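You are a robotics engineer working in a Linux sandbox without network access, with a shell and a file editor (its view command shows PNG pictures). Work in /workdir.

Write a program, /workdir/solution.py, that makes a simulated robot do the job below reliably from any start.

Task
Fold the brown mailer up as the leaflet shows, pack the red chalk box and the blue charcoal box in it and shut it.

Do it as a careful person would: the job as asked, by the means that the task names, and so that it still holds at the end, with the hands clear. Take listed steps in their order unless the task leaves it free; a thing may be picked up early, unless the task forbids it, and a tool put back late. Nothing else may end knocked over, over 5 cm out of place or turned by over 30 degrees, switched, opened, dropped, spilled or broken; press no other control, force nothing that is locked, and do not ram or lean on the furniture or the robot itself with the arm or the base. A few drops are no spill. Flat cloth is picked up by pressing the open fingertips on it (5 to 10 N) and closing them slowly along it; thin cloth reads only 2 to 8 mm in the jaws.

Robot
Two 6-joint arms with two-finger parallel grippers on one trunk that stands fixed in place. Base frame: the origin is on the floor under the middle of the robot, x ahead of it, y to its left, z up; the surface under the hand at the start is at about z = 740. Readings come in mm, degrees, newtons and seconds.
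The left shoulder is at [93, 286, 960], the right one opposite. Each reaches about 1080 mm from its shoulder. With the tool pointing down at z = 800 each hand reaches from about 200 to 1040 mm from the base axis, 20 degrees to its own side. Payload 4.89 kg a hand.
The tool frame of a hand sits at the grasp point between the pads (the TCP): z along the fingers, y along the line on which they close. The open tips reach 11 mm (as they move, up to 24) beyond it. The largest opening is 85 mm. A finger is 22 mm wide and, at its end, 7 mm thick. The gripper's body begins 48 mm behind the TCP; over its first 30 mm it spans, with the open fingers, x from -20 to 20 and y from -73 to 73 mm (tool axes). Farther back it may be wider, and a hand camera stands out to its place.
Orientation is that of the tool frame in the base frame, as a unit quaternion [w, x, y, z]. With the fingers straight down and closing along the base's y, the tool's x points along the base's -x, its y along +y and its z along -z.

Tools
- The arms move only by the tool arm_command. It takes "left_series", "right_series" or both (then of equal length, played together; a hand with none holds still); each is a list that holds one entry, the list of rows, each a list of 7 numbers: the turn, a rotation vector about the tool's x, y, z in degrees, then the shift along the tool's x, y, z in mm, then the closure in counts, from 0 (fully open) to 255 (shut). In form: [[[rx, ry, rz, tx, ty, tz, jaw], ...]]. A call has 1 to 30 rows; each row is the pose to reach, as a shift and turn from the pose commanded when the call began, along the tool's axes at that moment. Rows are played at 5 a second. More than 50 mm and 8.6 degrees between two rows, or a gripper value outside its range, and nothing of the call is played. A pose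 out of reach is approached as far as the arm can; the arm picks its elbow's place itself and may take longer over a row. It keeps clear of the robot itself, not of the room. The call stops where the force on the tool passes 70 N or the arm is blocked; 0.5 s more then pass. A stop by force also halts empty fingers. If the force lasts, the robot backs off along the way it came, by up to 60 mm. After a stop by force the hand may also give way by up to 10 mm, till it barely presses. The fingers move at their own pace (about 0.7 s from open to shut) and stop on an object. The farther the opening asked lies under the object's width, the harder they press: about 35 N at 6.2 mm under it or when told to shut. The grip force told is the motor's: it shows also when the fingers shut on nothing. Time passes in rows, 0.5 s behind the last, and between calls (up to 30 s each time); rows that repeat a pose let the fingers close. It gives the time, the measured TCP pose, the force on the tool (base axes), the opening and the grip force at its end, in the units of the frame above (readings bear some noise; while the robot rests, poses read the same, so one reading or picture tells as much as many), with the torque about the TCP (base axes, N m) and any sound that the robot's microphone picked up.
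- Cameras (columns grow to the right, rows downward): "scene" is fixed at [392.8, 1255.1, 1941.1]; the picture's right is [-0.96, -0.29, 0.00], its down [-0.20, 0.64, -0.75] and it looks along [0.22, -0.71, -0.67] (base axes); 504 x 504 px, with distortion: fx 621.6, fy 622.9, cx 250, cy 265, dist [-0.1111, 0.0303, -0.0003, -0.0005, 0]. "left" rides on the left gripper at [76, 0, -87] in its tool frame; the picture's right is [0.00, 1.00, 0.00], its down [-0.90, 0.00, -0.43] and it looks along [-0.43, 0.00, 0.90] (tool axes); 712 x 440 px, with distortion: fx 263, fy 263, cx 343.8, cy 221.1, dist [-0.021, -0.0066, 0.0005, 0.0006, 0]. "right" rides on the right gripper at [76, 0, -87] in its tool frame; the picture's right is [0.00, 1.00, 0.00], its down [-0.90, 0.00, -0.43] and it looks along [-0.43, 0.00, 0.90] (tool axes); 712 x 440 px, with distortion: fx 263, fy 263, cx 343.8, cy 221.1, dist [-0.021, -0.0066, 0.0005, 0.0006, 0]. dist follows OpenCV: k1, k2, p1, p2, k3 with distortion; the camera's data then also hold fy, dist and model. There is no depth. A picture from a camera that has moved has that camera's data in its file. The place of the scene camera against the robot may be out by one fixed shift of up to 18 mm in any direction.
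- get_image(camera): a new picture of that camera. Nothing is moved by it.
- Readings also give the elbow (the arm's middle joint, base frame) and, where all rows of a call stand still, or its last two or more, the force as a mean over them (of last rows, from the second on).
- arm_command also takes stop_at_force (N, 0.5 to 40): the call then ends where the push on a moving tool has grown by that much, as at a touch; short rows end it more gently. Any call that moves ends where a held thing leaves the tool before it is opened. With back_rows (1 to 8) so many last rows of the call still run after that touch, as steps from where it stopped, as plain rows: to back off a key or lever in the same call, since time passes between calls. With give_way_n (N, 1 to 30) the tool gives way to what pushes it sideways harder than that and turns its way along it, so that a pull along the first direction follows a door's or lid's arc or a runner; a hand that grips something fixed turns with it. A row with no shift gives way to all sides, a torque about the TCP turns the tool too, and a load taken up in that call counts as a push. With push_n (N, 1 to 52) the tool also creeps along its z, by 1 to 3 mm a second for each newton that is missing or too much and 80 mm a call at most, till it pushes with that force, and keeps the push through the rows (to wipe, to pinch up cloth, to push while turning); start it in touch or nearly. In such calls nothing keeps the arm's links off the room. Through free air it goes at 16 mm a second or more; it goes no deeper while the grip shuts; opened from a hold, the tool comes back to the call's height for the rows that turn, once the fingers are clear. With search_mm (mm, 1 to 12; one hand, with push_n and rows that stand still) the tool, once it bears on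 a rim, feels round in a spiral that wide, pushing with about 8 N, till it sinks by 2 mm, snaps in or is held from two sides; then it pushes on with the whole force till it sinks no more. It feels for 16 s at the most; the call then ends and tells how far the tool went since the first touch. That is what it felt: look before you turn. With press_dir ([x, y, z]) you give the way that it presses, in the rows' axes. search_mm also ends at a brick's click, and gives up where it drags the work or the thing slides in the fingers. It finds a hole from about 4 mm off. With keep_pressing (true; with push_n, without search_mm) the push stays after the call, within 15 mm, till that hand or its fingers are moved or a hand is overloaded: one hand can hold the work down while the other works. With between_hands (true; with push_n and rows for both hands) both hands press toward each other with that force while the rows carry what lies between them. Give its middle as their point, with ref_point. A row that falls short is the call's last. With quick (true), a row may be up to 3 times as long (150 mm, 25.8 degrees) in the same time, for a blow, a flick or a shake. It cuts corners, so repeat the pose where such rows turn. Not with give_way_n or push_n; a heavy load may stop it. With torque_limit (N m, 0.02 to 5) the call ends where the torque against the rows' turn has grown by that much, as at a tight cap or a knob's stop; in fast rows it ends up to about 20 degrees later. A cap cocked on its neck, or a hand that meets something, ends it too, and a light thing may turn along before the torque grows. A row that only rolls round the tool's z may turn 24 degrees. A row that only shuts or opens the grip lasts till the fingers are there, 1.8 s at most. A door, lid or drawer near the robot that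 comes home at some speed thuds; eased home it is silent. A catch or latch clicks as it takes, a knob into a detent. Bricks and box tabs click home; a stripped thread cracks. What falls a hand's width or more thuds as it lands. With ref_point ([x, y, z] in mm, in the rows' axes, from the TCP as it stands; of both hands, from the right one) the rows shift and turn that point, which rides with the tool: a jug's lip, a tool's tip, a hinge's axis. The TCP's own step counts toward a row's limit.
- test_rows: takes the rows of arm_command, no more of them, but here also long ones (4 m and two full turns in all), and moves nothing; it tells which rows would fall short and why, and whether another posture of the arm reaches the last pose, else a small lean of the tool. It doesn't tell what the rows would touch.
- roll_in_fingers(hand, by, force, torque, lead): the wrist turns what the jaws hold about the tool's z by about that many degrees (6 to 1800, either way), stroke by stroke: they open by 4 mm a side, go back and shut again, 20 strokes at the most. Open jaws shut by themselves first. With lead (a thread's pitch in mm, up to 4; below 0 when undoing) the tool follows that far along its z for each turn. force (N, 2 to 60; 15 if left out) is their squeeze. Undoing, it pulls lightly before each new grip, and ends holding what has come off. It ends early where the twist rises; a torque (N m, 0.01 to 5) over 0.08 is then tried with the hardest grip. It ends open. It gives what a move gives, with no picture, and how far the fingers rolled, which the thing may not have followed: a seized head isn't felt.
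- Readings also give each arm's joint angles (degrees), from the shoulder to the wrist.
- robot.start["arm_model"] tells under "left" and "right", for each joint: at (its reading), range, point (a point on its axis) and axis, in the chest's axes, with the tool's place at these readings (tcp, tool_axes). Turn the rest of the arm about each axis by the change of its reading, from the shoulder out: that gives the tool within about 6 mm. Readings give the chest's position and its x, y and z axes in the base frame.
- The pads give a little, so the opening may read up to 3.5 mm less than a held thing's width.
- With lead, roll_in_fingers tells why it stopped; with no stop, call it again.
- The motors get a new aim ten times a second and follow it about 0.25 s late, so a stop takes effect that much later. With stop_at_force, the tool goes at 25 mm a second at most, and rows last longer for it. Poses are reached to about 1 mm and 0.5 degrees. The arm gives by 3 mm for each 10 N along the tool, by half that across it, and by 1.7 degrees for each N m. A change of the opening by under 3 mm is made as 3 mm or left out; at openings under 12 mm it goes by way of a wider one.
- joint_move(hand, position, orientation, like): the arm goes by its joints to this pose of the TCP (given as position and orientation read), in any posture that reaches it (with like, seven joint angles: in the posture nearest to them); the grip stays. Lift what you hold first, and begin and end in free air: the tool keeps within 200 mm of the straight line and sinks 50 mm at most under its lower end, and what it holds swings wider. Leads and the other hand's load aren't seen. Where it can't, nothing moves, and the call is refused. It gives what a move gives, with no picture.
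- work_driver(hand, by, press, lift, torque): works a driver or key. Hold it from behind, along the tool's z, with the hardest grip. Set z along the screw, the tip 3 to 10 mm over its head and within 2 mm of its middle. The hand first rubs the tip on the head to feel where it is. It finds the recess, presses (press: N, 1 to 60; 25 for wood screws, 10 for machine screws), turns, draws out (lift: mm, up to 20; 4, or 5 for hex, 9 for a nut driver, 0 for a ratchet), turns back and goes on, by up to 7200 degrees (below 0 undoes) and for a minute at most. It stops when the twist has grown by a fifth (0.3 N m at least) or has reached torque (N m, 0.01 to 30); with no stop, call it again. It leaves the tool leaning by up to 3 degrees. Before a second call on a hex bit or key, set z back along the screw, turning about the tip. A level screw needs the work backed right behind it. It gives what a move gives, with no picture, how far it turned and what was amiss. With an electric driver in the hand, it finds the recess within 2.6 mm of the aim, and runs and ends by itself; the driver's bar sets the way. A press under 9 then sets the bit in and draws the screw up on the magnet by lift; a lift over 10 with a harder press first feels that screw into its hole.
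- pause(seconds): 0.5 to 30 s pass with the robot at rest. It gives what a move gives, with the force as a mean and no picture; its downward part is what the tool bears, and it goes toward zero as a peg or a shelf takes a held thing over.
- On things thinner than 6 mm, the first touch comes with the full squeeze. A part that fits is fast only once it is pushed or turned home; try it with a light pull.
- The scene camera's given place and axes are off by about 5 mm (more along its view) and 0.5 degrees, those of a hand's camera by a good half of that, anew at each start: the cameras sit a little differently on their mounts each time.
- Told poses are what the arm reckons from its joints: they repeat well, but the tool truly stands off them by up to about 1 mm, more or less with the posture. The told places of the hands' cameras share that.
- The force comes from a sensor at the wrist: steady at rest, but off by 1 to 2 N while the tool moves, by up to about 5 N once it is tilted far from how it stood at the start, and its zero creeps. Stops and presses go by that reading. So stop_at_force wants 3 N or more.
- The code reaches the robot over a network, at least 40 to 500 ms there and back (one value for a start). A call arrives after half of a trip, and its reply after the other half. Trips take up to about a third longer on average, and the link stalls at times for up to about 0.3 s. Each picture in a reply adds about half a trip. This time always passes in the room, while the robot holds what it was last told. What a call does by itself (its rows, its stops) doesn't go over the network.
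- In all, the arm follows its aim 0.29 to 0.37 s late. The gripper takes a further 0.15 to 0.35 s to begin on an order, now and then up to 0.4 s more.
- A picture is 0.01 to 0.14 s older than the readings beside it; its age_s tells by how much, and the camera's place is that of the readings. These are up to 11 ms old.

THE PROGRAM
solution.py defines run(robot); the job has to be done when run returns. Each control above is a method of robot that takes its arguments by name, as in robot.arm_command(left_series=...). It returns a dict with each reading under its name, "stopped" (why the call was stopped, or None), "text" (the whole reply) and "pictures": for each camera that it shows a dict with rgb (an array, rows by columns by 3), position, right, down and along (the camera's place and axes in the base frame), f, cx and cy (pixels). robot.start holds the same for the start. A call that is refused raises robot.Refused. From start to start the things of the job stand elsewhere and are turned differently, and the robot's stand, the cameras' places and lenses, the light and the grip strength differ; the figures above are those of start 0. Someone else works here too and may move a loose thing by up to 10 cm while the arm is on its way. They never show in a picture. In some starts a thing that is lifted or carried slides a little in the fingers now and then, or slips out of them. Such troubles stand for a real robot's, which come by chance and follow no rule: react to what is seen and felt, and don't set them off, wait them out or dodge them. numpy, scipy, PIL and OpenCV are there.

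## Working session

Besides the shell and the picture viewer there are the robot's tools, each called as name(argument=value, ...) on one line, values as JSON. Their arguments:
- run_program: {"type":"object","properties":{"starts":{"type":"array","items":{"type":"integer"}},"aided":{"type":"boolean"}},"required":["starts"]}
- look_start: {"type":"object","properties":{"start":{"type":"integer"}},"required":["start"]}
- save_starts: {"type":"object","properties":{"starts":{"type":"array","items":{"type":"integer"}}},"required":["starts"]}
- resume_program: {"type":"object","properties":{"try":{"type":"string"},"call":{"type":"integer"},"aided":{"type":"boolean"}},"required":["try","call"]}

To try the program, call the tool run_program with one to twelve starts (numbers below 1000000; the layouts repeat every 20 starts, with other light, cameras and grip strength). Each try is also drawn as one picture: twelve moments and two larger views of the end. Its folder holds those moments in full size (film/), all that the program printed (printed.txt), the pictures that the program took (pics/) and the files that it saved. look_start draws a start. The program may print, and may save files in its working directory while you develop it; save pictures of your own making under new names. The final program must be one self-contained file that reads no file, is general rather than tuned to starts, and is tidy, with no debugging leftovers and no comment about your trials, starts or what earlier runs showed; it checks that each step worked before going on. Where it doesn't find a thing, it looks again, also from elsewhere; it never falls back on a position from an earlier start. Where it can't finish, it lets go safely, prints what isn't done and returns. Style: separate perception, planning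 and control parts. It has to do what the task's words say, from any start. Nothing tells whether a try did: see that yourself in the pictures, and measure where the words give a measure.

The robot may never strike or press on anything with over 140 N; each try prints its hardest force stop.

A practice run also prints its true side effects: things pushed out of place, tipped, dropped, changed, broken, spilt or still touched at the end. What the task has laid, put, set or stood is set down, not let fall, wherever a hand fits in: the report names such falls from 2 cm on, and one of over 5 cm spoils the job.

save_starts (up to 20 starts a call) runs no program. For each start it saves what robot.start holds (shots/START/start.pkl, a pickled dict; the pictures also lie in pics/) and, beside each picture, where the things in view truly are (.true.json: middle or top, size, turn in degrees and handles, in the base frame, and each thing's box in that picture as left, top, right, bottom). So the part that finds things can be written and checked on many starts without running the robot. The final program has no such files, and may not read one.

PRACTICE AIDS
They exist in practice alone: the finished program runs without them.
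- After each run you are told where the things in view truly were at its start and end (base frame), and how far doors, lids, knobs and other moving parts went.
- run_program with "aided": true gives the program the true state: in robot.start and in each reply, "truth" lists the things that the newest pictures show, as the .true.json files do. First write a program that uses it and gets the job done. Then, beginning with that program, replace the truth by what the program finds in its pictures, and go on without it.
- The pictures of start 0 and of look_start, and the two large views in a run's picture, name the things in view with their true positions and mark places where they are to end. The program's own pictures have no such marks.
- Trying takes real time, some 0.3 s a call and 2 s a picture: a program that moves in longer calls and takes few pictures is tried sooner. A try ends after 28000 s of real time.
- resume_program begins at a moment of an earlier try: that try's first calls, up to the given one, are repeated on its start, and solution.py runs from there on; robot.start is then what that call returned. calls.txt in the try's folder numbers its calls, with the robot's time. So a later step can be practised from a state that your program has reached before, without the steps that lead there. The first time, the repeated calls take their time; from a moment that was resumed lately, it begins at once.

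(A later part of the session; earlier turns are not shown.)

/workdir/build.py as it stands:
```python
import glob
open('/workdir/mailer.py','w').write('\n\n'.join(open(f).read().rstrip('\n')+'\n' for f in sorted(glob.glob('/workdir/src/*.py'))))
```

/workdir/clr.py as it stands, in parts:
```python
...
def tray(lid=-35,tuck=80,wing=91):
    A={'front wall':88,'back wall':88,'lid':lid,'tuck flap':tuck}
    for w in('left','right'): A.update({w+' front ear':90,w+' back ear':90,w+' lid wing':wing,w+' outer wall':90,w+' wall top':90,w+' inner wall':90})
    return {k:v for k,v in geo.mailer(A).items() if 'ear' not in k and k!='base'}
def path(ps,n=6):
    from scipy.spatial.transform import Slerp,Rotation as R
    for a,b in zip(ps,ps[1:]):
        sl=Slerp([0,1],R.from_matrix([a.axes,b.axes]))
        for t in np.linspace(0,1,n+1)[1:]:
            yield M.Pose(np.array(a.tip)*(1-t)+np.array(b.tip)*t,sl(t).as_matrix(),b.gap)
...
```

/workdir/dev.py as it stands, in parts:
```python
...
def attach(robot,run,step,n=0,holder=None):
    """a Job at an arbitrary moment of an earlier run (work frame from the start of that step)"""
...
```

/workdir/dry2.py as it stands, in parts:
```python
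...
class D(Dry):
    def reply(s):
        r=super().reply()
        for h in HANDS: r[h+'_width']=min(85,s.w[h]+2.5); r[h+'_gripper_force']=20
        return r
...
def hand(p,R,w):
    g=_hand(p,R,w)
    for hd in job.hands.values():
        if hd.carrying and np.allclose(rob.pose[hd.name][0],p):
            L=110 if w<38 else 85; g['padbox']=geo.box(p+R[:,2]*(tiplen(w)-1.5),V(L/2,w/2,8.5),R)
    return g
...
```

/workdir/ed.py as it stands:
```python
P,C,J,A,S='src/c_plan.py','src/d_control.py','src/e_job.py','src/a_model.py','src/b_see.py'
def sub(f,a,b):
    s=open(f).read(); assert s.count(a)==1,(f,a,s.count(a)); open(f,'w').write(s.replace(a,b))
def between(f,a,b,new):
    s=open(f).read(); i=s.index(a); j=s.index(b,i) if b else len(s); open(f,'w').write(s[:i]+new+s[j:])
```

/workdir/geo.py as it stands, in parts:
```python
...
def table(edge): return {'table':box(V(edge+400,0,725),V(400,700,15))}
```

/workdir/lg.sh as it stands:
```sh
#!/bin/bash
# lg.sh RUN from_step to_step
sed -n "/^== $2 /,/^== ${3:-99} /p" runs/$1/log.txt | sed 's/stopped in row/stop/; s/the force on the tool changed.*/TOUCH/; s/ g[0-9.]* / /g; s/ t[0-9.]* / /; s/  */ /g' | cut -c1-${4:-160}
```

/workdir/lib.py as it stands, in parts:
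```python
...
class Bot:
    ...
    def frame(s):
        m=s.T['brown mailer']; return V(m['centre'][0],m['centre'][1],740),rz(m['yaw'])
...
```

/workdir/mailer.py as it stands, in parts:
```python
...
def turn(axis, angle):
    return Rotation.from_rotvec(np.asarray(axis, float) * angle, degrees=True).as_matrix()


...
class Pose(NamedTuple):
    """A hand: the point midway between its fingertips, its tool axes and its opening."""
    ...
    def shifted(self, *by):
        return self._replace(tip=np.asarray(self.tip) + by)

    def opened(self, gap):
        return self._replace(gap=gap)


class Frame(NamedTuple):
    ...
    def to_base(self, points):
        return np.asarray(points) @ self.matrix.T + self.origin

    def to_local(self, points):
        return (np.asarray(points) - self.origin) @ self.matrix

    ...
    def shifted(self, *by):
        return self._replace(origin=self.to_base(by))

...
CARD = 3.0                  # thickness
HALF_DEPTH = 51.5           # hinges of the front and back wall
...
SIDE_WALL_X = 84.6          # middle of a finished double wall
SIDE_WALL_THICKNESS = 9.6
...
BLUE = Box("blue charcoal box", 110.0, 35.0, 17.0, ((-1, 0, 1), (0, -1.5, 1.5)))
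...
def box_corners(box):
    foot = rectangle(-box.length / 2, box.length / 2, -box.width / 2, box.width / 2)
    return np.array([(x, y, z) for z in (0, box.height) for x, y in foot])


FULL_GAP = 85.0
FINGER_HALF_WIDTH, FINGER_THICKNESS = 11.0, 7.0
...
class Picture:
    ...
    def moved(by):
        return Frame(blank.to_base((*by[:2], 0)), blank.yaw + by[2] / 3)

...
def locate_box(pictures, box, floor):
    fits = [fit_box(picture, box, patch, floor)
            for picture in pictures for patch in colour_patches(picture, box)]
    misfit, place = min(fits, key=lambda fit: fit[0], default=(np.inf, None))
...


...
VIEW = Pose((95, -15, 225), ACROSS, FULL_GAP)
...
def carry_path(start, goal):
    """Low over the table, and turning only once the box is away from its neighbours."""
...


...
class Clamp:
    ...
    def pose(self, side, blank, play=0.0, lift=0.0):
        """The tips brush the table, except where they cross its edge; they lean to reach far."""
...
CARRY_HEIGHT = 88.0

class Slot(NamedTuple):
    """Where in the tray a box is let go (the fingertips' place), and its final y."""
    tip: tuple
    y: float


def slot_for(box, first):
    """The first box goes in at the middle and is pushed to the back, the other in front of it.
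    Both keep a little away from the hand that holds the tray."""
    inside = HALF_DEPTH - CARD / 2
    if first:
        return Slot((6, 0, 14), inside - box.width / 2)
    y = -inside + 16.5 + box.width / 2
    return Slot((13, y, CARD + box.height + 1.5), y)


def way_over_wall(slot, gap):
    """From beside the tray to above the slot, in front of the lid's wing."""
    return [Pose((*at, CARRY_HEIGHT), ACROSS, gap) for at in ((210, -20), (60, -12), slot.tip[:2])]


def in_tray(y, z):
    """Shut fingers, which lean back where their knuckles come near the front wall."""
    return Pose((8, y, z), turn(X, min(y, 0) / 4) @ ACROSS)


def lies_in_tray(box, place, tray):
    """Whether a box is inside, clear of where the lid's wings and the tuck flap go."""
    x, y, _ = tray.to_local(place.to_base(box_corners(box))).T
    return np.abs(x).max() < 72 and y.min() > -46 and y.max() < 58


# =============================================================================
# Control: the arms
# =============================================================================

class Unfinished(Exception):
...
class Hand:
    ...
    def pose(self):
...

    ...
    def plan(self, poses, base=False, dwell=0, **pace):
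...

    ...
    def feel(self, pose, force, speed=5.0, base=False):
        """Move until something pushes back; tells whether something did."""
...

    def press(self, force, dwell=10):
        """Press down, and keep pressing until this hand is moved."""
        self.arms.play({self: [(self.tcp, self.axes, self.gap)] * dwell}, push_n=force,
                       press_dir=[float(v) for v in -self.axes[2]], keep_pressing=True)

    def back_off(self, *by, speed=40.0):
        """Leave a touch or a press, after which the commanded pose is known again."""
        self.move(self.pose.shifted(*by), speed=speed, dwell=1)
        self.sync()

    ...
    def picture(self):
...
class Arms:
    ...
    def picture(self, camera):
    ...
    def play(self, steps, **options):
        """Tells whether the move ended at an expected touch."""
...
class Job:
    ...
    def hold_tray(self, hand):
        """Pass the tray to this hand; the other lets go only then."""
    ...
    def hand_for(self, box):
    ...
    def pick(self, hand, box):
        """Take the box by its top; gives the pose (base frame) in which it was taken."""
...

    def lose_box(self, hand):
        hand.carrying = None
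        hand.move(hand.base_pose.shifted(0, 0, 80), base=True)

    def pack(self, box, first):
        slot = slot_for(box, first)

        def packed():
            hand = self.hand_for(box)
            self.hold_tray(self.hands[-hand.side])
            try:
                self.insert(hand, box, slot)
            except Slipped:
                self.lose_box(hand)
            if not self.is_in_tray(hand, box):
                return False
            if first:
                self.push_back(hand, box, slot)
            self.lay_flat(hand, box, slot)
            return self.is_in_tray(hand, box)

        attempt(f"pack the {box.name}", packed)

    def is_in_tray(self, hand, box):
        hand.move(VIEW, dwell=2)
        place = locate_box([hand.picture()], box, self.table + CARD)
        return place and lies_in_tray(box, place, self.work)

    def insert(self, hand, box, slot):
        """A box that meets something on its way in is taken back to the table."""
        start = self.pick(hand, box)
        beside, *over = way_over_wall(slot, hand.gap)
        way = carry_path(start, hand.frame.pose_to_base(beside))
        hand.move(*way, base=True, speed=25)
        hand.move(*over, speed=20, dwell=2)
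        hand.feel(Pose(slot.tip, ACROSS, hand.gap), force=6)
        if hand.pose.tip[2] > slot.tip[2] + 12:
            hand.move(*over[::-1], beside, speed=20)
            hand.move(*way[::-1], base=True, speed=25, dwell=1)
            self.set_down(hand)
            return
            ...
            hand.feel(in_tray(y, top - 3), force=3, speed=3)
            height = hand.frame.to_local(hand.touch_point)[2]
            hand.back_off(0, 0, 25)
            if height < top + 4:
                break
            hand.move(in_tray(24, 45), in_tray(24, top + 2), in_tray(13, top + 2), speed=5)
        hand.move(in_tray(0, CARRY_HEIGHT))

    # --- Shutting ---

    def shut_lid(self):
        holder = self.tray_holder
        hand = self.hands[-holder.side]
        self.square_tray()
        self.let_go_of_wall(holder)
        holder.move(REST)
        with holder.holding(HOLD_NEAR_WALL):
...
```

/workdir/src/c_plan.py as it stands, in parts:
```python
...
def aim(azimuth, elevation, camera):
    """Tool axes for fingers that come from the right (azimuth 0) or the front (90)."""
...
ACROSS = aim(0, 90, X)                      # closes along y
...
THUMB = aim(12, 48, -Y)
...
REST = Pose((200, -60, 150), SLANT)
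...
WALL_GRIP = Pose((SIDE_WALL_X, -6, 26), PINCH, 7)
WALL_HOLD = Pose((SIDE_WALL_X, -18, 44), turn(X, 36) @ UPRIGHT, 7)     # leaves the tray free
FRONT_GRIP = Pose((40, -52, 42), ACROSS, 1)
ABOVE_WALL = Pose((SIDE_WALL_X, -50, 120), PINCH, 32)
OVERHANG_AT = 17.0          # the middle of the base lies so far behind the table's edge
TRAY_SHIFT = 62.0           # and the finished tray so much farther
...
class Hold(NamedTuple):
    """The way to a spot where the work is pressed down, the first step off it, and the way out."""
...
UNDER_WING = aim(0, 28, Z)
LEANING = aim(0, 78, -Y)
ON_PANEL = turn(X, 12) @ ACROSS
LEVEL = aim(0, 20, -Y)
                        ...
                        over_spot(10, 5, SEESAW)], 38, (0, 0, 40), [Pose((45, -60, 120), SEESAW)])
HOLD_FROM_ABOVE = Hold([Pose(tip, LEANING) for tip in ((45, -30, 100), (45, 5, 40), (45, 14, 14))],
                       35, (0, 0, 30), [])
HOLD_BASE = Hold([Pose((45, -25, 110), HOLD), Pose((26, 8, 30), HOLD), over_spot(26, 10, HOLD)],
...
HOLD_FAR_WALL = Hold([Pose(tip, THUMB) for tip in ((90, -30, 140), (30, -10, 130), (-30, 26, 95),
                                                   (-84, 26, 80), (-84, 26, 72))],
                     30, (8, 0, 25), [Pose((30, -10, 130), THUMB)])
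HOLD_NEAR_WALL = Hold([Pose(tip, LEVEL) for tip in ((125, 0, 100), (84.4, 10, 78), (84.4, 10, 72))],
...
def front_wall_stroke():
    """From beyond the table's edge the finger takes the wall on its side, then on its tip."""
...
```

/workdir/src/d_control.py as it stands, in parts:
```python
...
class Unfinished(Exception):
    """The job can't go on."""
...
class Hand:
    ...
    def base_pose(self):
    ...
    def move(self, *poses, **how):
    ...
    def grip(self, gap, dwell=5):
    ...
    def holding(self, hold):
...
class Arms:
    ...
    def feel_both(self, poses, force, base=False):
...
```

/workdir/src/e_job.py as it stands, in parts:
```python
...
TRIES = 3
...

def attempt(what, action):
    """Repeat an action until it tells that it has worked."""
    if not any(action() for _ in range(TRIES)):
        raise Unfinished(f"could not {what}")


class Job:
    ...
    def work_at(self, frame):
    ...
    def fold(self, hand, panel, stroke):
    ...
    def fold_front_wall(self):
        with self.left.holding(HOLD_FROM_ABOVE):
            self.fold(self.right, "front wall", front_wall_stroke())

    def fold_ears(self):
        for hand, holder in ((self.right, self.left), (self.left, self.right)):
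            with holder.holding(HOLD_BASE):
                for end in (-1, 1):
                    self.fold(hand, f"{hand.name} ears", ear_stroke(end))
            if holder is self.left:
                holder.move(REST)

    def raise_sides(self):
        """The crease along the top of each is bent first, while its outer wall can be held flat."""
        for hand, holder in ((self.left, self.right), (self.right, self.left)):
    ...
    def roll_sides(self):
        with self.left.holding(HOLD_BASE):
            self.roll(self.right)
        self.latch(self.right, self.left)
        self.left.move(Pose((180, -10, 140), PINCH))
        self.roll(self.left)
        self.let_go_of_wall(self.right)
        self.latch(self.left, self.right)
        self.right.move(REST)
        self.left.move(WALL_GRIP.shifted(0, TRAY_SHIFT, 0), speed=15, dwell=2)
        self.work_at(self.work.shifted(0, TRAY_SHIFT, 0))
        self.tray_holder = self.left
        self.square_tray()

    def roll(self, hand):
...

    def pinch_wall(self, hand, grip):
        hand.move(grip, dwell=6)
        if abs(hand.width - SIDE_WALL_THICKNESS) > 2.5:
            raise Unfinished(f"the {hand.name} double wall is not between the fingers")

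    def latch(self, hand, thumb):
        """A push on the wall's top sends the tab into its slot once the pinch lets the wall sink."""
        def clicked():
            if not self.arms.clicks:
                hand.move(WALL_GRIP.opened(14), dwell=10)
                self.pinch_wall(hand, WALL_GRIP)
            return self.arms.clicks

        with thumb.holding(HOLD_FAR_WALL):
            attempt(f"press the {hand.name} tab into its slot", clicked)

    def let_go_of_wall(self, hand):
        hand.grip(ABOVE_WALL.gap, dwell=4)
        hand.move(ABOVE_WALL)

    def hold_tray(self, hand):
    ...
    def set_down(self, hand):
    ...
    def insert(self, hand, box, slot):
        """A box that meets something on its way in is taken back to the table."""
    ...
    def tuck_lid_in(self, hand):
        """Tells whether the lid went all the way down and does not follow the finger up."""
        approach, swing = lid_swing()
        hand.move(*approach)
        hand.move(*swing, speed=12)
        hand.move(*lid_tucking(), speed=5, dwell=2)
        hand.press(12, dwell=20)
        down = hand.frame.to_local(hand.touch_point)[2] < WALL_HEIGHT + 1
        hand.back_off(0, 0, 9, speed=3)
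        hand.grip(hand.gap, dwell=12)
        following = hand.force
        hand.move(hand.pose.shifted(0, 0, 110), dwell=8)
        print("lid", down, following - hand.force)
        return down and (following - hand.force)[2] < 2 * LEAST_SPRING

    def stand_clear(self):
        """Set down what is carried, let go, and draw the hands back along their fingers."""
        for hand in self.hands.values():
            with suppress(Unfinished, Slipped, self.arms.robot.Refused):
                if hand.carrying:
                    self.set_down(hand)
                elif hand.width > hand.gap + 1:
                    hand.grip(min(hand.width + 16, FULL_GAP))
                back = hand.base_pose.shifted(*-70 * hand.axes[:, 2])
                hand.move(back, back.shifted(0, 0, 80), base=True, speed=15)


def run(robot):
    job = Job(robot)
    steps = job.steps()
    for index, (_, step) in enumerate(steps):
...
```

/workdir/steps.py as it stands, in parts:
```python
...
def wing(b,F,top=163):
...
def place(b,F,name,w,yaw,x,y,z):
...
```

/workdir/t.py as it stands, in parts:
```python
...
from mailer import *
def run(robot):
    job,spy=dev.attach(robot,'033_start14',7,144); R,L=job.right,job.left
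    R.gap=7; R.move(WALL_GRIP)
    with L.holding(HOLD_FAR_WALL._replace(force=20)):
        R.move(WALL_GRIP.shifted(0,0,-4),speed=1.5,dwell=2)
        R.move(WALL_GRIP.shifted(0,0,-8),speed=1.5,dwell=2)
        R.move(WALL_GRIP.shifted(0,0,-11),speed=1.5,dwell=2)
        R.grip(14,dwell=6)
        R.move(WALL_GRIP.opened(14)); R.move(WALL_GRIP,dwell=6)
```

```bash
cd /workdir && ./lg.sh 033_start14 7 8 200; echo; cat runs/034_start14/log.txt | cut -c1-200; echo; cat runs/035_start14/log.txt | cut -c1-200; echo; ./lg.sh 033_start15 7 8 170
```

```text
== 7 roll the inner walls down (after call 133)
#134 roll_sides.holding l:F[1.4 1.7 0. ] w0.0 | 
#135 roll_sides.holding l:F[ 1.7 1.5 -0.1] w0.0 | 
#136 holding.press l:F[-4.1 4. 30.6] w0.0 | rout=49 
#137 roll_sides.roll r:F[ 1.5 0.1 -0.2] w49.6 | 
#138 roll_sides.roll r:F[ 0.5 -4.9 4. ] w51.9 | F=81 rbe=102 rfe=101 rin=17 rout=92 rtop=73 
#139 roll_sides.roll r:F[ 0.8 -2.9 1. ] w45.2 | rbe=105 rfe=112 rin=44 rout=93 rtop=67 stop 5 (right hand): the held thing left the tool; the commanded pose is now the measured one
#140 roll_sides.roll r:F[ 1.6 -2. 4.7] w36.0 | F=80 rbe=98 rfe=98 rin=80 rout=92 rtop=68 
#141 roll_sides.roll r:F[ 2.4 -1.9 -8.4] w15.1 | B=79 rbe=90 rfe=90 rin=108 rout=90 rtop=64 
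#142 roll.pinch_wall r:F[ 3. -4.1 -7.8] w10.4 | rin=116 rtop=62 
#143 holding.back_off l:F[ 2.1 1.5 -0.6] w0.0 | B=80 M=(0,5,4,0,1) rin=118 
#144 roll_sides.holding l:F[ 1.5 1.5 -0.7] w0.0 | 
#145 latch.holding l:F[ 3.3 4. -0.5] w0.0 | M=(1,5,4,0,1) 
#146 latch.holding l:F[ 3. 3.9 -0.4] w0.0 | M=(0,5,4,0,1) 
#147 holding.press l:F[-0.7 9. 29.7] w0.0 | F=81 M=(1,5,2,0,1) rin=114 rtop=66 
#148 latch.clicked r:F[ 1.4 0.9 -0.4] w13.9 | B=81 M=(1,5,2,0,0) rbe=89 rfe=89 rin=104 rtop=71 
#149 clicked.pinch_wall r:F[1.2 1.1 1.3] w11.9 | B=82 F=82 M=(1,5,1,0,0) rin=105 
#150 latch.clicked r:F[ 1.4 0.3 -0.1] w13.3 | 
#151 clicked.pinch_wall r:F[ 1.3 -0.3 -0.6] w11.9 | 
#152 latch.clicked r:F[ 1.1 0.3 -0.5] w13.9 | 
#153 clicked.pinch_wall r:F[0.6 2.5 0.3] w11.9 | lfe=86 
STOPPED could not press the right tab into its slot
#154 stand_clear.grip r:F[1.2 0.3 0.1] w28.4 | 
#155 stand_clear r:F[ 4. -3.4 -4.9] w27.3 | M=(-1,-4,1,1,0) rin=106 rtop=70 stops so far: 1, the hardest at 76 N stop 9 (left hand): the force on the tool passed its limit at 76 N (the readings are fr
#156 stand_clear l:F[ 2.6 3.9 -0.8] w0.0 | stops so far: 1, the hardest at 76 N
END B=82 F=82 M=(-1,-4,1,1,0) blue=(-366,117,8,111,0) lbe=84 lfe=86 lid=1 lin=1 lout=46 ltop=45 lwing=1 rbe=89 red=(371,84,8,-90,0) rfe=89 rin=106 rout=90 rtop=70 rwing=14

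#145 t392.1  r:F[ 1.4  0.7 -1.1] w9.3 g4.4 | B=80 F=80 M=(0,5,6,0,1) blue=(-366,117,8,111,0) lbe=84 lfe=87 lid=1 lin=1 lout=46 ltop=45 lwing=1 rbe=90 red=(371,84,8,-90,0) rfe=90 rin=118 rout=90 rtop=6
#146 t394.7  r:F[ 1.3  0.5 -1. ] w14.5 g1.6 | M=(2,5,5,-1,3) lfe=86 rbe=89 rfe=89 rin=111 rtop=61 
#147 t397.3  r:F[ 1.   0.5 -0.7] w11.3 g1.5 | M=(1,4,5,-1,3) rbe=90 rfe=90 rin=114 rtop=62 
#148 t400.9 holding l:F[ 2.9  4.5 -0.6] w0.0 g15.4 | M=(0,4,5,0,3) rtop=63 
#149 t402.2 holding l:F[ 2.5  4.3 -0.3] w0.0 g15.6 |  
#150 t405.0 holding.press l:F[ 1.2  5.3 13.2] w0.0 g11.3 | M=(1,7,1,0,0) rin=112 rtop=64 
#151 t407.8 press l:F[ 0.5  5.6 18.9] w0.0 g11.2 | B=81 F=81 rin=109 rtop=68 
#152 t410.6 press l:F[-2.6  8.3 29.1] w0.0 g10.8 | rbe=89 rfe=89 rin=106 rtop=71 
#153 t413.8  r:F[ 1.4  0.3 -0.5] w13.9 g0.1 |  
#154 t416.4  r:F[ 0.5 -1.1 -0.5] w11.3 g8.5 |  
#155 t417.6 holding.back_off l:F[ 2.9  3.8 -1.1] w0.0 g15.6 | M=(0,7,2,0,0) rbe=90 rfe=90 rin=110 rtop=70 
#156 t419.4 holding l:F[ 2.9  3.8 -1.1] w0.0 g15.6 | M=(0,7,1,0,0) 

#145 t392.1  r:F[ 1.4  0.7 -1.1] w9.3 g4.4 | B=80 F=80 M=(0,5,6,0,1) blue=(-366,117,8,111,0) lbe=84 lfe=87 lid=1 lin=1 lout=46 ltop=45 lwing=1 rbe=78 red=(371,84,8,-90,0) rfe=90 rin=118 rout=90 rtop=6
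#146 t395.7 holding l:F[ 3.2  4.7 -0.5] w0.0 g15.2 |  
#147 t397.8 holding l:F[2.9 4.6 1. ] w0.0 g15.5 | M=(0,5,5,-1,1) 
#148 t400.6 holding.press l:F[-2.2  6.3 19.4] w0.0 g15.2 | F=81 M=(0,4,2,0,0) rin=115 rtop=65 
#149 t402.5  r:F[ 1.5 -0.7  2.5] w9.3 g4.1 | B=81 rin=113 rtop=66 
#150 t404.3  r:F[ 1.3 -1.2  6.7] w9.3 g4.9 | rin=111 rtop=69 
#151 t405.9  r:F[ 1.9 -2.9  7. ] w9.3 g5.1 | rin=109 rtop=71 
#152 t409.0 grip r:F[ 1.6  0.5 -0.3] w13.9 g0.0 | B=82 F=82 M=(0,5,2,0,0) rin=102 rtop=77 
#153 t410.0  r:F[ 1.3  0.6 -0.4] w13.9 g0.1 | rfe=89 rin=100 rtop=80 
#154 t412.7  r:F[ 2.  -2.5 -0.5] w9.6 g6.8 | B=87 F=88 M=(0,5,1,-1,0) lid=-2 rin=86 rtop=95 heard: click
#155 t413.9 holding.back_off l:F[ 2.4  4.4 -1.5] w0.0 g15.6 | B=88 M=(-1,5,2,-1,0) rfe=90 rtop=94 
#156 t415.5 holding l:F[ 3.4  3.7 -1.3] w0.0 g15.2 |  

== 7 roll the inner walls down (after call 133)
#134 roll_sides.holding l:F[0.2 0.5 1.7] w0.0 | 
#135 roll_sides.holding l:F[0.4 0. 1.6] w0.0 | 
#136 holding.press l:F[-5.3 2.8 30.1] w0.0 | 
#137 roll_sides.roll r:F[-0.4 0.1 0.9] w49.6 | rout=48 
#138 roll_sides.roll r:F[-1.2 -3.1 3.6] w50.0 | rbe=95 rfe=90 rin=17 rout=90 rtop=76 
#139 roll_sides.roll r:F[ 1.2 -0.7 0.3] w34.8 | B=81 rbe=94 rin=70 rtop=78 stop 12 (right hand): the held thing left the tool; the commanded pose is now the measured one
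#140 roll_sides.roll r:F[ 0.2 -1. 2.7] w34.8 | rbe=92 rfe=89 rin=71 rtop=79 
#141 roll_sides.roll r:F[-0.8 1.4 -0.9] w12.8 | rbe=89 rin=106 rtop=70 stop 9 (right hand): the held thing left the tool; the commanded pose is now the measured one
#142 roll_sides.roll r:F[-0.9 1.7 -0.6] w12.8 | 
#143 roll.pinch_wall r:F[-1. 0.7 -3.2] w9.2 | rbe=90 rfe=90 rin=111 rtop=69 
#144 holding.back_off l:F[0.8 0. 1.1] w0.0 | M=(0,-3,1,0,0) 
#145 roll_sides.holding l:F[0.4 0.1 1.3] w0.0 | 
#146 latch.holding l:F[0.4 0.4 1.8] w0.0 | 
#147 latch.holding l:F[-0.4 0.4 1.7] w0.0 | 
#148 holding.press l:F[-4.2 2.6 28.9] w0.0 | B=82 rin=105 rtop=76 
#149 latch.clicked r:F[-0.7 0.3 0.6] w13.6 | B=83 F=88 lid=-1 rbe=89 rfe=89 rin=90 rtop=89 heard: click
#150 clicked.pinch_wall r:F[-1.1 -2.1 0.5] w9.6 | B=85 M=(0,-2,1,0,0) lid=-3 rfe=90 rtop=91 
#151 holding.back_off l:F[-0.4 -0.1 1.2] w0.0 | B=86 M=(-1,-2,1,0,0) lid=-4 rbe=90 rin=89 
#152 latch.holding l:F[-0.1 0.4 1.9] w0.0 | B=88 lid=-1 
#153 roll_sides l:F[ 0.5 -0.4 1.2] w0.0 | 
#154 roll_sides.roll l:F[ 0.6 -0.3 2.5] w49.6 | M=(-1,-2,0,0,0) lout=48 
#155 roll_sides.roll l:F[1.4 2.4 3.3] w50.0 | M=(0,-2,1,0,0) lbe=90 lfe=90 lin=7 lout=90 ltop=83 
#156 roll_sides.roll l:F[0.9 0.4 2.5] w34.8 | F=89 lin=49 ltop=99 rin=90 stop 12 (left hand): the held thing left the tool; the commanded pose is now the measured one
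#157 roll_sides.roll l:F[0.9 0.2 4.3] w34.8 | 
#158 roll_sides.roll l:F[-0.1 -1.7 0.1] w14.4 | M=(-1,-2,3,0,1) lbe=89 lfe=89 lin=101 lout=89 ltop=72 rin=89 
#159 roll.pinch_wall l:F[-0.1 -0.1 -2.2] w9.6 | lbe=90 lfe=90 lin=110 lout=90 ltop=70 
#160 let_go_of_wall.grip r:F[-0.7 0.4 0.6] w31.6 | M=(0,-2,6,0,0) lin=109 ltop=71 rbe=89 rfe=89 rin=90 rtop=90 
#161 roll_sides.let_go_of_wall r:F[ 0. -0.2 -0.1] w31.6 | 
#162 latch.holding r:F[-0.8 -1.3 -0.9] w0.0 | M=(1,-2,5,0,3) lid=-2 ltop=72 
#163 latch.holding r:F[-0.8 -1.1 -0.5] w0.0 | M=(0,-3,5,0,3) lid=-3 
#164 holding.press r:F[-4.9 -5.6 29.7] w0.0 | M=(0,-2,3,1,3) lbe=89 lfe=89 lid=-4 lin=92 ltop=89 heard: click
#165 holding.back_off r:F[-1. -0.9 -1.3] w0.0 | M=(1,-2,5,0,3) lid=-3 lin=90 ltop=90 
#166 latch.holding r:F[-0.4 -1.1 -1.4] w0.0 | B=89 M=(1,-3,5,0,3) lid=-1 
#167 roll_sides r:F[-0.3 -0.5 -0.8] w0.0 | 
#168 roll_sides l:F[ 0.1 -0.5 1.5] w9.6 | M=(0,59,6,0,3) 
#169 roll_sides.square_tray r:F[ 0.4 -0.4 -0.3] w30.0 | M=(0,-3,6,0,3) blue=(-359,114,7,154,0) red=(370,21,7,90,0) 
#170 square_tray.grip l:F[-0.1 -0.1 2. ] w16.4 | M=(0,-2,0,0,0) lin=91 ltop=89 
#171 roll_sides.square_tray l:F[ 0.8 -0.4 1.4] w16.4 | 
#172 roll_sides.square_tray r:F[ 0.6 -0.2 -0.1] w2.8 | F=90 M=(1,0,1,0,0) 
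#173 roll_sides.square_tray r:F[ 0.6 -0.2 -0.3] w30.0 | M=(1,0,0,0,0) 
#174 square_tray.pinch_wall l:F[ 1. -0.3 1.7] w9.6 | M=(1,0,1,0,0) lin=92 
#175 roll_sides.square_tray r:F[-0.1 0.2 -0.4] w30.0 | 
== 8 fold the lid's wings (after call 175)
```

```bash
cd /workdir && cat > tmp/e1.py <<'EOF'
from ed import *
# 1 front wall holder and squaring
sub(P,"LEANING = aim(0, 78, -Y)\n","LEANING = turn(X, 6) @ aim(0, 78, -Y)\n")
sub(P,"""HOLD_FROM_ABOVE = Hold([Pose(tip, LEANING) for tip in ((45, -30, 100), (45, 5, 40), (45, 14, 14))],
                       35, (0, 0, 30), [])""","""HOLD_FROM_ABOVE = Hold([Pose(tip, LEANING) for tip in ((28, -25, 100), (28, 18, 40), (28, 28, 14))],
                       35, (0, -8, 30), [Pose((45, -20, 110), LEANING), REST])""")
sub(P,"FRONT_GRIP = Pose((40, -52, 42), ACROSS, 1)\n","""FRONT_GRIP = Pose((40, -52, 42), ACROSS, 1)
LOOSE_FRONT_GRIP = Pose((0, -55, 26), turn(X, 8) @ ACROSS, 1)          # the wall still leans out
""")
sub(J,"""            self.fold(self.right, "front wall", front_wall_stroke())
""","""            self.fold(self.right, "front wall", front_wall_stroke())
        with self.pinching_front_wall(self.right, LOOSE_FRONT_GRIP, 36):
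            self.right.move(LOOSE_FRONT_GRIP, dwell=9)

    @contextmanager
    def pinching_front_wall(self, hand, grip, room):
        \"\"\"The pinch sets the tray square, and shows that the wall stands.\"\"\"
        around = grip.opened(room)
        way = [around._replace(tip=(80, -60, 132)), around._replace(tip=(*grip.tip[:2], 82))]
        hand.move(*way, around, speed=30)
        yield
""")
EOF
echo draft; sed -n '/def square_tray/,/Preparing/p' src/e_job.py
```

```text
draft
    def square_tray(self):
        """The holder knows the tray's place only across its wall; a pinch of the front wall
        sets it along that wall too."""
        holder, hand = self.tray_holder, self.hands[-self.tray_holder.side]
        around = FRONT_GRIP.opened(30)
        hand.move(around.shifted(40, 0, 90), around.shifted(0, 0, 40), around, speed=30)
        holder.grip(17, dwell=4)
        holder.move(WALL_HOLD.opened(17), speed=10)
        hand.move(FRONT_GRIP, dwell=7)
        found = abs(hand.width - CARD) < 2
        hand.move(around, dwell=3)
        self.pinch_wall(holder, WALL_HOLD)
        hand.move(around.shifted(0, 0, 40), around.shifted(40, 0, 90), speed=30)
        if not found:
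            raise Unfinished("the front wall is not where it should be")

    # --- Preparing the lid ---
```

```bash
cd /workdir && ./lg.sh 033_start16 2 3 170 | head -50; ./lg.sh 033_start16 10 99 190
```

```text
== 2 bring the blank to the edge (after call 21)
#22 clear_room.pick r:F[-0.2 -0.2 0.4] w72.8 | M=(-127,108,1,-28,0) blue=(-383,199,8,92,0) red=(260,147,8,-20,0) 
#23 tNone clear_room.pick | {'camera': 'right'}
#24 clear_room.pick r:F[-0.1 0.1 0.5] w72.8 | 
#25 pick.feel r:F[-0.3 -0.1 0.7] w72.8 | 
#26 clear_room.pick r:F[-0.1 0. -0.4] w44.8 | red=(262,149,9,-20,0) 
#27 place_blank.clear_room r:F[ 0.1 0.8 -0.5] w44.8 | red=(368,82,27,-90,0) 
#28 set_down.feel r:F[-0.4 0.3 0.6] w44.8 | red=(369,82,9,-90,0) 
#29 set_down.grip r:F[-0.1 0.1 0.6] w61.2 | red=(369,82,8,-90,0) 
#30 clear_room.set_down r:F[-0.1 -0.5 -0.3] w61.2 | 
#31 survey.move_both l:F[-0.7 0.3 0.4] w85.2 r:F[0.1 0.2 0.1] w85.2 | 
#32 tNone clear_room.survey | {'camera': 'right'}
#33 tNone clear_room.survey | {'camera': 'left'}
#34 slide_blank.move_both l:F[-0.6 0.1 0.1] w85.2 r:F[-0.1 0.1 0.2] w85.2 | 
#35 tNone slide_blank.blank_is_at | {'camera': 'right'}
#36 tNone slide_blank.blank_is_at | {'camera': 'left'}
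#37 slide_blank.move_both l:F[-0.5 0.2 0.1] w85.2 r:F[0.1 0.1 0.2] w85.2 | 
#38 slide_blank.feel_both l:F[-0.6 0.2 0.7] w85.2 r:F[0. 0.3 0.4] w85.2 | 
#39 slide_blank.move_both l:F[-1.1 2.4 4. ] w85.2 r:F[ 0.2 -0.4 -0.2] w85.2 | M=(-124,111,2,-28,0) 
#40 slide_blank.move_both l:F[-0.9 1.6 0.4] w85.2 r:F[ 0.7 -1.1 0.1] w85.2 | M=(-1,1,2,0,0) lfe=-2 
#41 slide_blank.move_both l:F[-1. 1.4 0.1] w85.2 r:F[ 0.7 -1.1 -0.1] w85.2 | 
#42 slide_blank.move_both l:F[-0.2 0.3 0.9] w85.2 r:F[-0.2 0.3 0. ] w85.2 | 
#43 slide_blank.move_both l:F[-0.7 0.8 -0.1] w85.2 r:F[-0.1 -0.1 -0.1] w85.2 | 
#44 tNone place_blank.blank_is_at | {'camera': 'right'}
#45 tNone place_blank.blank_is_at | {'camera': 'left'}
== 3 fold the back wall up (after call 45)
== 10 pack the blue charcoal box (after call 197)
#198 insert.pick l:F[0.7 0.5 0.9] w62.8 | 
#199 tNone insert.pick | {'camera': 'left'}
#200 insert.pick l:F[-0.1 0.9 0.9] w62.8 | 
#201 pick.feel l:F[0.2 0.5 0.4] w62.8 | 
#202 insert.pick l:F[0.3 0.7 0.4] w34.8 | blue=(-383,137,9,92,0) 
#203 packed.insert l:F[0.7 0.3 0.2] w34.8 | blue=(-212,-19,90,0,0) 
#204 packed.insert l:F[0.1 0.9 0.4] w34.8 | blue=(-7,0,90,0,0) tuck=80 
#205 insert.feel l:F[0.9 0.4 0.4] w34.8 | blue=(-7,0,15,0,0) 
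#206 insert.grip l:F[0.4 0.6 0.6] w38.8 | blue=(-7,1,12,0,0) 
#207 packed.insert l:F[0.6 0.3 0.4] w38.8 | blue=(-7,0,12,0,0) 
#208 packed.is_in_tray l:F[ 0.4 0.2 -0.1] w85.2 | 
#209 tNone packed.is_in_tray | {'camera': 'left'}
#210 packed.push_back l:F[0.7 0.3 0. ] w0.0 | 
#211 packed.push_back l:F[0. 0.6 0.5] w0.0 | blue=(-7,33,12,0,0) rbe=90 rfe=90 
#212 packed.push_back l:F[0.6 0.6 0.3] w0.0 | rbe=89 rfe=89 
#213 packed.lay_flat l:F[0.5 0.5 0.7] w0.0 | 
#214 lay_flat.feel l:F[0.6 0.4 1.6] w0.0 | M=(-2,0,1,0,0) blue=(-7,33,11,0,0) stop 9 (left hand): TOUCH
#215 lay_flat.back_off l:F[ 0.1 0.8 -0.2] w0.0 | M=(-2,0,2,0,0) blue=(-7,33,12,0,0) 
#216 packed.lay_flat l:F[-0.4 1.2 -0.4] w0.0 | blue=(-7,32,12,0,0) 
#217 packed.is_in_tray l:F[ 0.2 0.3 -0.1] w84.8 | 
#218 tNone packed.is_in_tray | {'camera': 'left'}
== 11 pack the red chalk box (after call 218)
#219 packed.hold_tray l:F[-1.4 0.4 1.3] w32.0 | 
#220 packed.hold_tray l:F[-1.7 -0.6 1.9] w32.0 | 
#221 hold_tray.pinch_wall l:F[-1.4 1.8 1.2] w9.6 | M=(0,0,2,0,0) blue=(-6,33,12,0,0) lbe=90 lfe=90 lin=98 rbe=90 rfe=90 rin=93 
#222 let_go_of_wall.grip r:F[ 0.6 1. -0.4] w32.0 | M=(1,0,1,0,0) blue=(-4,32,11,0,0) rbe=89 rfe=89 rtop=86 
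#223 hold_tray.let_go_of_wall r:F[ 0.3 0.4 -0.3] w32.0 | M=(1,0,2,0,0) blue=(-4,32,12,0,0) 
#224 packed.hold_tray r:F[-0.8 2.3 -0.3] w0.0 | M=(1,0,1,0,0) blue=(-4,32,11,0,0) 
#225 insert.pick r:F[-0.5 0.1 0.8] w73.2 | M=(1,0,2,0,0) blue=(-4,32,12,0,0) 
#226 tNone insert.pick | {'camera': 'right'}
#227 insert.pick r:F[-0.2 -0.1 0.9] w73.2 | 
#228 pick.feel r:F[ 0. -0.1 0.6] w73.2 | 
#229 insert.pick r:F[-0.4 -0.2 -0.1] w44.8 | red=(371,20,9,-90,0) 
#230 packed.insert r:F[-0.3 -0.1 0.2] w41.2 | red=(211,-22,8,1,0) stop 20 (right hand): the held thing left the tool; the commanded pose is now the measured one
#231 packed.lose_box r:F[-0.4 -0.3 -0.2] w41.2 | 
#232 packed.is_in_tray r:F[-0.4 -0.2 0. ] w84.8 | 
#233 tNone packed.is_in_tray | {'camera': 'right'}
#234 insert.pick r:F[-0.4 -0.3 0.9] w72.8 | 
#235 tNone insert.pick | {'camera': 'right'}
#236 insert.pick r:F[-0.3 -0.3 0.5] w72.8 | 
#237 tNone insert.pick | {'camera': 'right'}
#238 insert.pick r:F[-0.1 -0.1 0.8] w72.8 | 
#239 pick.feel r:F[-0.1 -0.3 0.9] w72.8 | 
#240 insert.pick r:F[-0.2 -0.1 0.1] w44.8 | red=(211,-19,9,1,0) 
#241 packed.insert r:F[-0.2 -0.3 -0.7] w44.8 | red=(211,-20,89,0,0) 
#242 packed.insert r:F[-0.3 -0.3 0.4] w40.8 | red=(120,-20,38,0,50) stop 8 (right hand): the held thing left the tool; the commanded pose is now the measured one
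#243 packed.lose_box r:F[-0.1 -0.1 -0.2] w40.8 | 
#244 packed.is_in_tray r:F[-0.3 0. 0.3] w85.2 | 
#245 tNone packed.is_in_tray | {'camera': 'right'}
#246 insert.pick r:F[-0.4 -0.4 0.4] w73.2 | 
#247 tNone insert.pick | {'camera': 'right'}
#248 pick.search_box r:F[-0.2 0. 0.1] w85.2 | 
#249 tNone pick.search_box | {'camera': 'right'}
#250 insert.pick r:F[-0.2 -0.5 0.5] w73.2 | 
#251 tNone insert.pick | {'camera': 'right'}
#252 insert.pick r:F[-0.3 -0.3 0.6] w73.2 | 
#253 pick.feel r:F[-1.1 -0.5 2.4] w73.2 | stop 7 (right hand): TOUCH
#254 insert.pick r:F[-0.2 -0.5 0.2] w73.2 | 
#255 insert.pick r:F[ 0. -0.1 0.3] w73.2 | lin=97 
#256 tNone insert.pick | {'camera': 'right'}
#257 insert.pick r:F[-0.3 -0.5 0.4] w73.2 | 
#258 pick.feel r:F[-1.2 -0.8 2.1] w73.2 | stop 7 (right hand): TOUCH
#259 insert.pick r:F[ 0. -0.4 -0.1] w73.2 | 
#260 insert.pick r:F[-0.3 -0.4 1. ] w73.2 | 
#261 tNone insert.pick | {'camera': 'right'}
#262 insert.pick r:F[-0.1 0. 0.8] w73.2 | 
#263 pick.feel r:F[-0.9 -1.5 2.1] w73.2 | M=(0,0,1,0,0) blue=(-5,32,11,0,0) rbe=90 red=(121,-20,37,0,48) rfe=90 rin=94 stop 7 (right hand): TOUCH
#264 insert.pick r:F[-0.2 -0.2 -0.1] w73.2 | M=(0,0,2,0,0) blue=(-5,32,12,0,0) rbe=89 rfe=89 
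#265 insert.pick r:F[-0.6 -0.1 0.9] w73.2 | 
#266 tNone insert.pick | {'camera': 'right'}
#267 insert.pick r:F[ 0.1 -0.1 0.9] w73.2 | 
#268 pick.feel r:F[-0.2 -1. 1.5] w73.2 | M=(0,0,1,0,0) blue=(-5,32,11,0,0) rbe=90 red=(123,-19,37,0,46) rfe=90 stop 7 (right hand): TOUCH
#269 insert.pick r:F[ 0.1 -0.2 -0.4] w73.2 | rbe=89 red=(124,-19,37,0,46) rfe=89 
#270 insert.pick r:F[-0.1 -0.3 0.7] w73.2 | M=(0,0,2,0,0) blue=(-5,32,12,0,0) 
#271 tNone insert.pick | {'camera': 'right'}
#272 insert.pick r:F[-0.3 0. 0.7] w73.2 | 
#273 pick.feel r:F[-1.2 -0.4 4. ] w73.2 | M=(0,0,1,0,0) blue=(-5,32,11,0,0) rbe=90 red=(125,-19,36,0,46) rfe=90 
#274 insert.pick r:F[-0.4 -0.6 0.2] w60.0 | M=(0,0,2,0,0) blue=(-5,32,12,0,0) rbe=89 red=(126,-18,36,0,45) rfe=89 rtop=85 
#275 insert.pick r:F[-1. -0.8 3.2] w73.2 | blue=(-5,32,11,0,0) red=(126,-17,36,0,45) 
#276 insert.pick r:F[-0.1 -0.3 -0.2] w73.2 | blue=(-5,32,12,0,0) red=(127,-17,36,0,45) 
STOPPED the red chalk box can't be gripped
#277 stand_clear r:F[-0.2 -0.2 -0.2] w73.2 | lid=-34 
#278 stand_clear.grip l:F[-2.1 0.3 1.5] w25.2 | M=(0,0,1,0,0) blue=(-5,32,11,0,0) lbe=89 lfe=89 lin=96 red=(127,-17,36,0,44) 
#279 stand_clear l:F[-2.4 -0.6 1.3] w25.2 | 
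END B=90 F=90 M=(0,0,1,0,0) blue=(-5,32,11,0,0) lbe=89 lfe=89 lid=-34 lin=96 lout=90 ltop=83 lwing=94 rbe=89 red=(127,-17,36,0,44) rfe=89 rin=94 rout=90 rtop=85 rwing=96 tuck=80
```

```bash
cd /workdir && cat > tmp/e1.py <<'EOF'
import sys; sys.path.insert(0,'/workdir')
from ed import *
# 1 front wall holder and squaring
sub(P,"LEANING = aim(0, 78, -Y)\n","LEANING = turn(X, 6) @ aim(0, 78, -Y)\n")
sub(P,"""HOLD_FROM_ABOVE = Hold([Pose(tip, LEANING) for tip in ((45, -30, 100), (45, 5, 40), (45, 14, 14))],
                       35, (0, 0, 30), [])""","""HOLD_FROM_ABOVE = Hold([Pose(tip, LEANING) for tip in ((28, -25, 100), (28, 18, 40), (28, 28, 14))],
                       35, (0, -8, 30), [Pose((45, -20, 110), LEANING), REST])""")
sub(P,"FRONT_GRIP = Pose((40, -52, 42), ACROSS, 1)\n","""FRONT_GRIP = Pose((40, -52, 42), ACROSS, 1)
LOOSE_FRONT_GRIP = Pose((0, -55, 28), turn(X, 8) @ ACROSS, 1)          # while the wall leans out
""")
sub(J,"""            self.fold(self.right, "front wall", front_wall_stroke())
""","""            self.fold(self.right, "front wall", front_wall_stroke())
        self.square_tray(self.right, LOOSE_FRONT_GRIP)
        self.right.move(REST)
""")
between(J,"    def square_tray(self):","    # --- Preparing the lid ---",'''    def move_tray(self, place):
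        """Slide the tray, in its holder's pinch, to this place."""
        self.work_at(place)
        self.tray_holder.move(WALL_HOLD, speed=15, dwell=2)

    def square_tray(self, hand, grip):
        """A pinch of the front wall sets the tray square and in its place along the side walls."""
        holder, around = self.tray_holder, grip.opened(32)
        way = [around._replace(tip=(80, -52, 132)), around._replace(tip=(*grip.tip[:2], 82)), around]
        hand.move(*way, speed=30)
        if holder:
            holder.grip(17, dwell=4)
            holder.move(WALL_HOLD.opened(17), speed=10)
        hand.move(grip, dwell=8)
        found = abs(hand.width - CARD) < 2
        hand.move(around, dwell=3)
        if holder:
            self.pinch_wall(holder, WALL_HOLD)
        hand.move(*way[::-1], speed=30)
        if not found:
            raise Unfinished("the front wall is not where it should be")

''')
sub(J,"""        self.tray_holder = self.left
        self.square_tray()
""","""        self.tray_holder = self.left
        self.square_tray(self.right, FRONT_GRIP)
""")
sub(J,"""        self.square_tray()
        self.let_go_of_wall(holder)""","""        self.square_tray(hand, FRONT_GRIP)
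        self.let_go_of_wall(holder)""")
# 2 latch
between(J,"    def pinch_wall(self","    def let_go_of_wall",'''    def pinch_wall(self, hand, grip):
        hand.move(grip, dwell=8)
        if not -1.6 < hand.width - SIDE_WALL_THICKNESS < 4:
            raise Unfinished(f"the {hand.name} double wall is not between the fingers")

    def latch(self, hand, thumb):
        """The thumb bears on the wall's top while the pinch strokes the inner wall down, lets it
        sink and shuts again, which sends the tab into its slot."""
        def clicked():
            with thumb.holding(HOLD_FAR_WALL):
                hand.move(WALL_GRIP.shifted(0, 0, -11), speed=1.5, dwell=2)
                hand.grip(14, dwell=8)
                hand.move(WALL_GRIP.opened(14), speed=6)
                hand.move(WALL_GRIP, dwell=8)
            self.pinch_wall(hand, WALL_GRIP)
            return self.arms.clicks

        attempt(f"press the {hand.name} tab into its slot", clicked, tries=2 * TRIES)

''')
sub(J,'''def attempt(what, action):
    """Repeat an action until it tells that it has worked."""
    if not any(action() for _ in range(TRIES)):''','''def attempt(what, action, tries=TRIES):
    """Repeat an action until it tells that it has worked."""
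    if not any(action() for _ in range(tries)):''')
sub(P,"""                     30, (8, 0, 25), [Pose((30, -10, 130), THUMB)])""","""                     25, (8, 0, 25), [Pose((30, -10, 130), THUMB)])""")
# 4 stand clear
between(J,"    def stand_clear(self):","def run(robot):",'''    def stand_clear(self):
        """Set down what is carried, let go, and raise both hands."""
        troubles = Unfinished, Slipped, self.arms.robot.Refused
        for hand in self.hands.values():
            with suppress(*troubles):
                if hand.carrying:
                    self.set_down(hand)
                elif hand.width > hand.gap + 1:
                    hand.grip(min(hand.width + 16, FULL_GAP))
        with suppress(*troubles):
            self.arms.feel_both(lambda side: [self.hands[side].base_pose.shifted(0, 0, 120)],
                                force=40, base=True)


''')
sub(J,'''        print("lid", down, following - hand.force)\n''','')
EOF
python tmp/e1.py && python build.py && grep -rn "stopped" runs/033_start13/calls.txt | head -3; grep -n "stop" src/d_control.py
```

```text
82:        return self.arms.play({self: self.plan([pose], base, speed=speed)}, stop_at_force=force)
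149:                          for side, hand in self.hands.items()}, stop_at_force=force)
158:            stop = self.send(batch, options)
159:            if not stop:
161:            elif "left the tool" in stop and restarts < 8:
169:            elif "stop_at_force" in options and "as was asked" in stop:
172:                raise Unfinished(f"an arm was stopped: {stop}")
180:        stop = self.reply["stopped"] and self.reply["text"]
184:            if stop or short or "push_n" in options:
188:        return stop
```

```bash
cd /workdir && cat > tmp/e2.py <<'EOF'
import sys; sys.path.insert(0,'/workdir')
from ed import *
sub(C,'''raise Unfinished(f"an arm was stopped: {stop}")''','''raise Unfinished(f"an arm was stopped ({self.reply['stopped']})")''')
between(C,"    def press(self","    def back_off",'''    def press(self, force, dwell=10, slide=()):
        """Press down, slide through any poses, and keep pressing until this hand is moved."""
        steps = [(self.tcp, self.axes, self.gap)] * dwell + self.plan(slide, speed=3)
        self.arms.play({self: steps}, push_n=force, keep_pressing=True,
                       press_dir=[float(v) for v in -self.axes[2]])

''')
between(P,"class Slot(NamedTuple):",None,'''class Slot(NamedTuple):
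    """Where in the tray a box is let go (the fingertips' place), and the y at which it ends."""
    tip: tuple
    y: float


def slot_for(box, first):
    """The first box goes in at the middle and is pushed to the back, the other in front of it.
    Both keep a little away from the hand that holds the tray."""
    inside = HALF_DEPTH - CARD / 2
    if first:
        return Slot((6, 0, 14), inside - box.width / 2)
    y = -inside + 16.5 + box.width / 2
    return Slot((13, y, CARD + box.height + 1.5), y)


def way_over_wall(slot, gap):
    """From beside the tray to above the slot, in front of the lid's wing."""
    return [Pose((*at, CARRY_HEIGHT), ACROSS, gap) for at in ((185, -20), (60, -12), slot.tip[:2])]


def in_tray(y, z, x=8):
    """Shut fingers, which lean back where their knuckles come near the front wall."""
    return Pose((x, y, z), turn(X, min(y, 0) / 4) @ ACROSS)


def sweep_over_wall():
    """Topples a box that stands beside the tray, and pushes in one that lies across its wall."""
    return [Pose((x, -14, z), ACROSS) for x, z in ((290, 130), (290, 64), (66, 64))]


def lies_in_tray(box, place, tray, front=-46):
    """Whether a box is inside, clear of where the lid's wings and the tuck flap go."""
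    x, y, _ = tray.to_local(place.to_base(box_corners(box))).T
    return np.abs(x).max() < 71 and y.min() > front and y.max() < 58
''')
between(J,"    def lose_box(self","    # --- Shutting ---",'''    def lose_box(self, hand):
        hand.carrying = None
        hand.move(hand.base_pose.shifted(0, 0, 80), base=True)

    def pack(self, box, first):
        slot, home = slot_for(box, first), self.work

        def put_in():
            hand = self.hand_for(box)
            self.hold_tray(self.hands[-hand.side])
            try:
                self.insert(hand, box, slot)
            except Slipped:
                self.lose_box(hand)
                self.free_fallen_box(hand, home)
            return self.seen_in_tray(hand, box)

        attempt(f"put the {box.name} in", put_in, tries=2 * TRIES)
        self.move_tray(home)
        hand = self.hands[-self.tray_holder.side]
        if first:
            attempt(f"lay the {box.name} flat", lambda: self.settle(hand, box, 5, front=-21),
                    tries=2 * TRIES)
            self.push_back(hand, box, slot)
        attempt(f"lay the {box.name} flat", lambda: self.settle(hand, box, slot.y), tries=2 * TRIES)

    def seen_in_tray(self, hand, box):
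        hand.move(VIEW, dwell=2)
        place = locate_box([hand.picture()], box, self.table + CARD)
        if place and (np.abs(self.work.to_local(place.origin)[:2]) < (SIDE_WALL_X, HALF_DEPTH)).all():
            return place

    def insert(self, hand, box, slot):
        """A box that meets something on its way in is taken back to the table."""
        start = self.pick(hand, box)
        beside, *over = map(hand.frame.pose_to_base, way_over_wall(slot, hand.gap))
        way = [*carry_path(start, beside), *over]
        hand.move(*way, base=True, speed=35, dwell=2)
        hand.feel(Pose(slot.tip, ACROSS, hand.gap), force=6)
        if hand.pose.tip[2] > slot.tip[2] + 12:
            hand.move(*way[::-1], base=True, speed=35, dwell=1)
            self.set_down(hand)
            return
        hand.carrying = None
        hand.grip(box.width + 4)
        hand.move(way[-1].opened(hand.gap), base=True, speed=15)

    def free_fallen_box(self, hand, home):
        """It may lean on the tray or lie across its wall. The tray is drawn away from under it,
        and then sweeps the table clear to leave room for the fingers."""
        def drawn_back(by):
            return home.shifted(-hand.side * by, 0, 0)

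        self.move_tray(drawn_back(130))
        *approach, end = sweep_over_wall()
        hand.move(*approach)
        hand.feel(end, force=8)
        hand.feel(in_tray(-14, 23, x=50), force=5)
        hand.back_off(0, 0, 100)
        self.move_tray(home)
        self.move_tray(drawn_back(40))

    def push_back(self, hand, box, slot):
        hand.move(in_tray(-27, CARRY_HEIGHT), in_tray(-27, 30), speed=20, dwell=2)
        end = slot.y - box.width / 2 - FINGER_THICKNESS
        if not hand.feel(in_tray(-27, 16), force=5, speed=4):
            hand.move(in_tray(-18, 14), in_tray(end, 14), speed=4, dwell=2)
            hand.move(in_tray(end - 3, 26), speed=6)
        hand.move(in_tray(0, 44), in_tray(0, CARRY_HEIGHT), speed=10)

    def settle(self, hand, box, goal_y, **limits):
        """Tells whether the box is seen in its place and felt to lie flat; if it isn't, it is
        slid that way by its top."""
        place = self.seen_in_tray(hand, box)
        if not place:
            return False
        x, y, _ = hand.frame.to_local(place.origin)
        spot_x, spot_y = np.clip(x, -30, 45), np.clip(y + 6, -18, 20)
        top = CARD + box.height
        hand.move(in_tray(spot_y, CARRY_HEIGHT, spot_x), in_tray(spot_y, 50, spot_x), dwell=3)
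        hand.feel(in_tray(spot_y, top - 3, spot_x), force=3, speed=3)
        flat = hand.frame.to_local(hand.touch_point)[2] < top + 4
        settled = flat and lies_in_tray(box, place, self.work, **limits)
        if not settled:
            shift_y = goal_y - y if flat else min(goal_y - y, -20)
            hand.press(5, dwell=6, slide=[hand.pose.shifted(-x, max(shift_y, -27 - spot_y), 0)])
        hand.back_off(0, 0, 25)
        hand.move(in_tray(0, CARRY_HEIGHT))
        return settled

''')
EOF
python tmp/e2.py && python build.py && python -c "import mailer" && grep "^==" runs/033_start15/log.txt
cat > t.py <<'EOF'
import dev
from mailer import *
def run(robot):
    job,spy=dev.attach(robot,'033_start15',10,197)
    hand=job.hand_for(BLUE); job.hold_tray(job.hands[-hand.side])
    job.insert(hand,BLUE,Slot((21,-6,14),0))
    for i in range(3):
        ok=job.settle(hand,BLUE,5,front=-21); print('settle',ok)
        if ok: break
    print(repr(job.arms.reply['stopped']))
EOF
```

```text
== 0 find the things (after call 0)
== 1 find the table's edge (after call 3)
== 2 bring the blank to the edge (after call 21)
== 3 fold the back wall up (after call 45)
== 4 fold the front wall up (after call 58)
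== 5 fold the ears in (after call 67)
== 6 fold the side walls up (after call 94)
== 7 roll the inner walls down (after call 133)
== 8 fold the lid's wings (after call 175)
== 9 fold the tuck flap (after call 191)
== 10 pack the blue charcoal box (after call 196)
== 11 pack the red chalk box (after call 217)
== 12 shut the lid (after call 241)
```

```bash
cd /workdir && sed -i "s/10,197)/10,196)/" t.py && cat solution.py
```

```text
import sys; sys.path.insert(0,'/workdir')
from t import run
```

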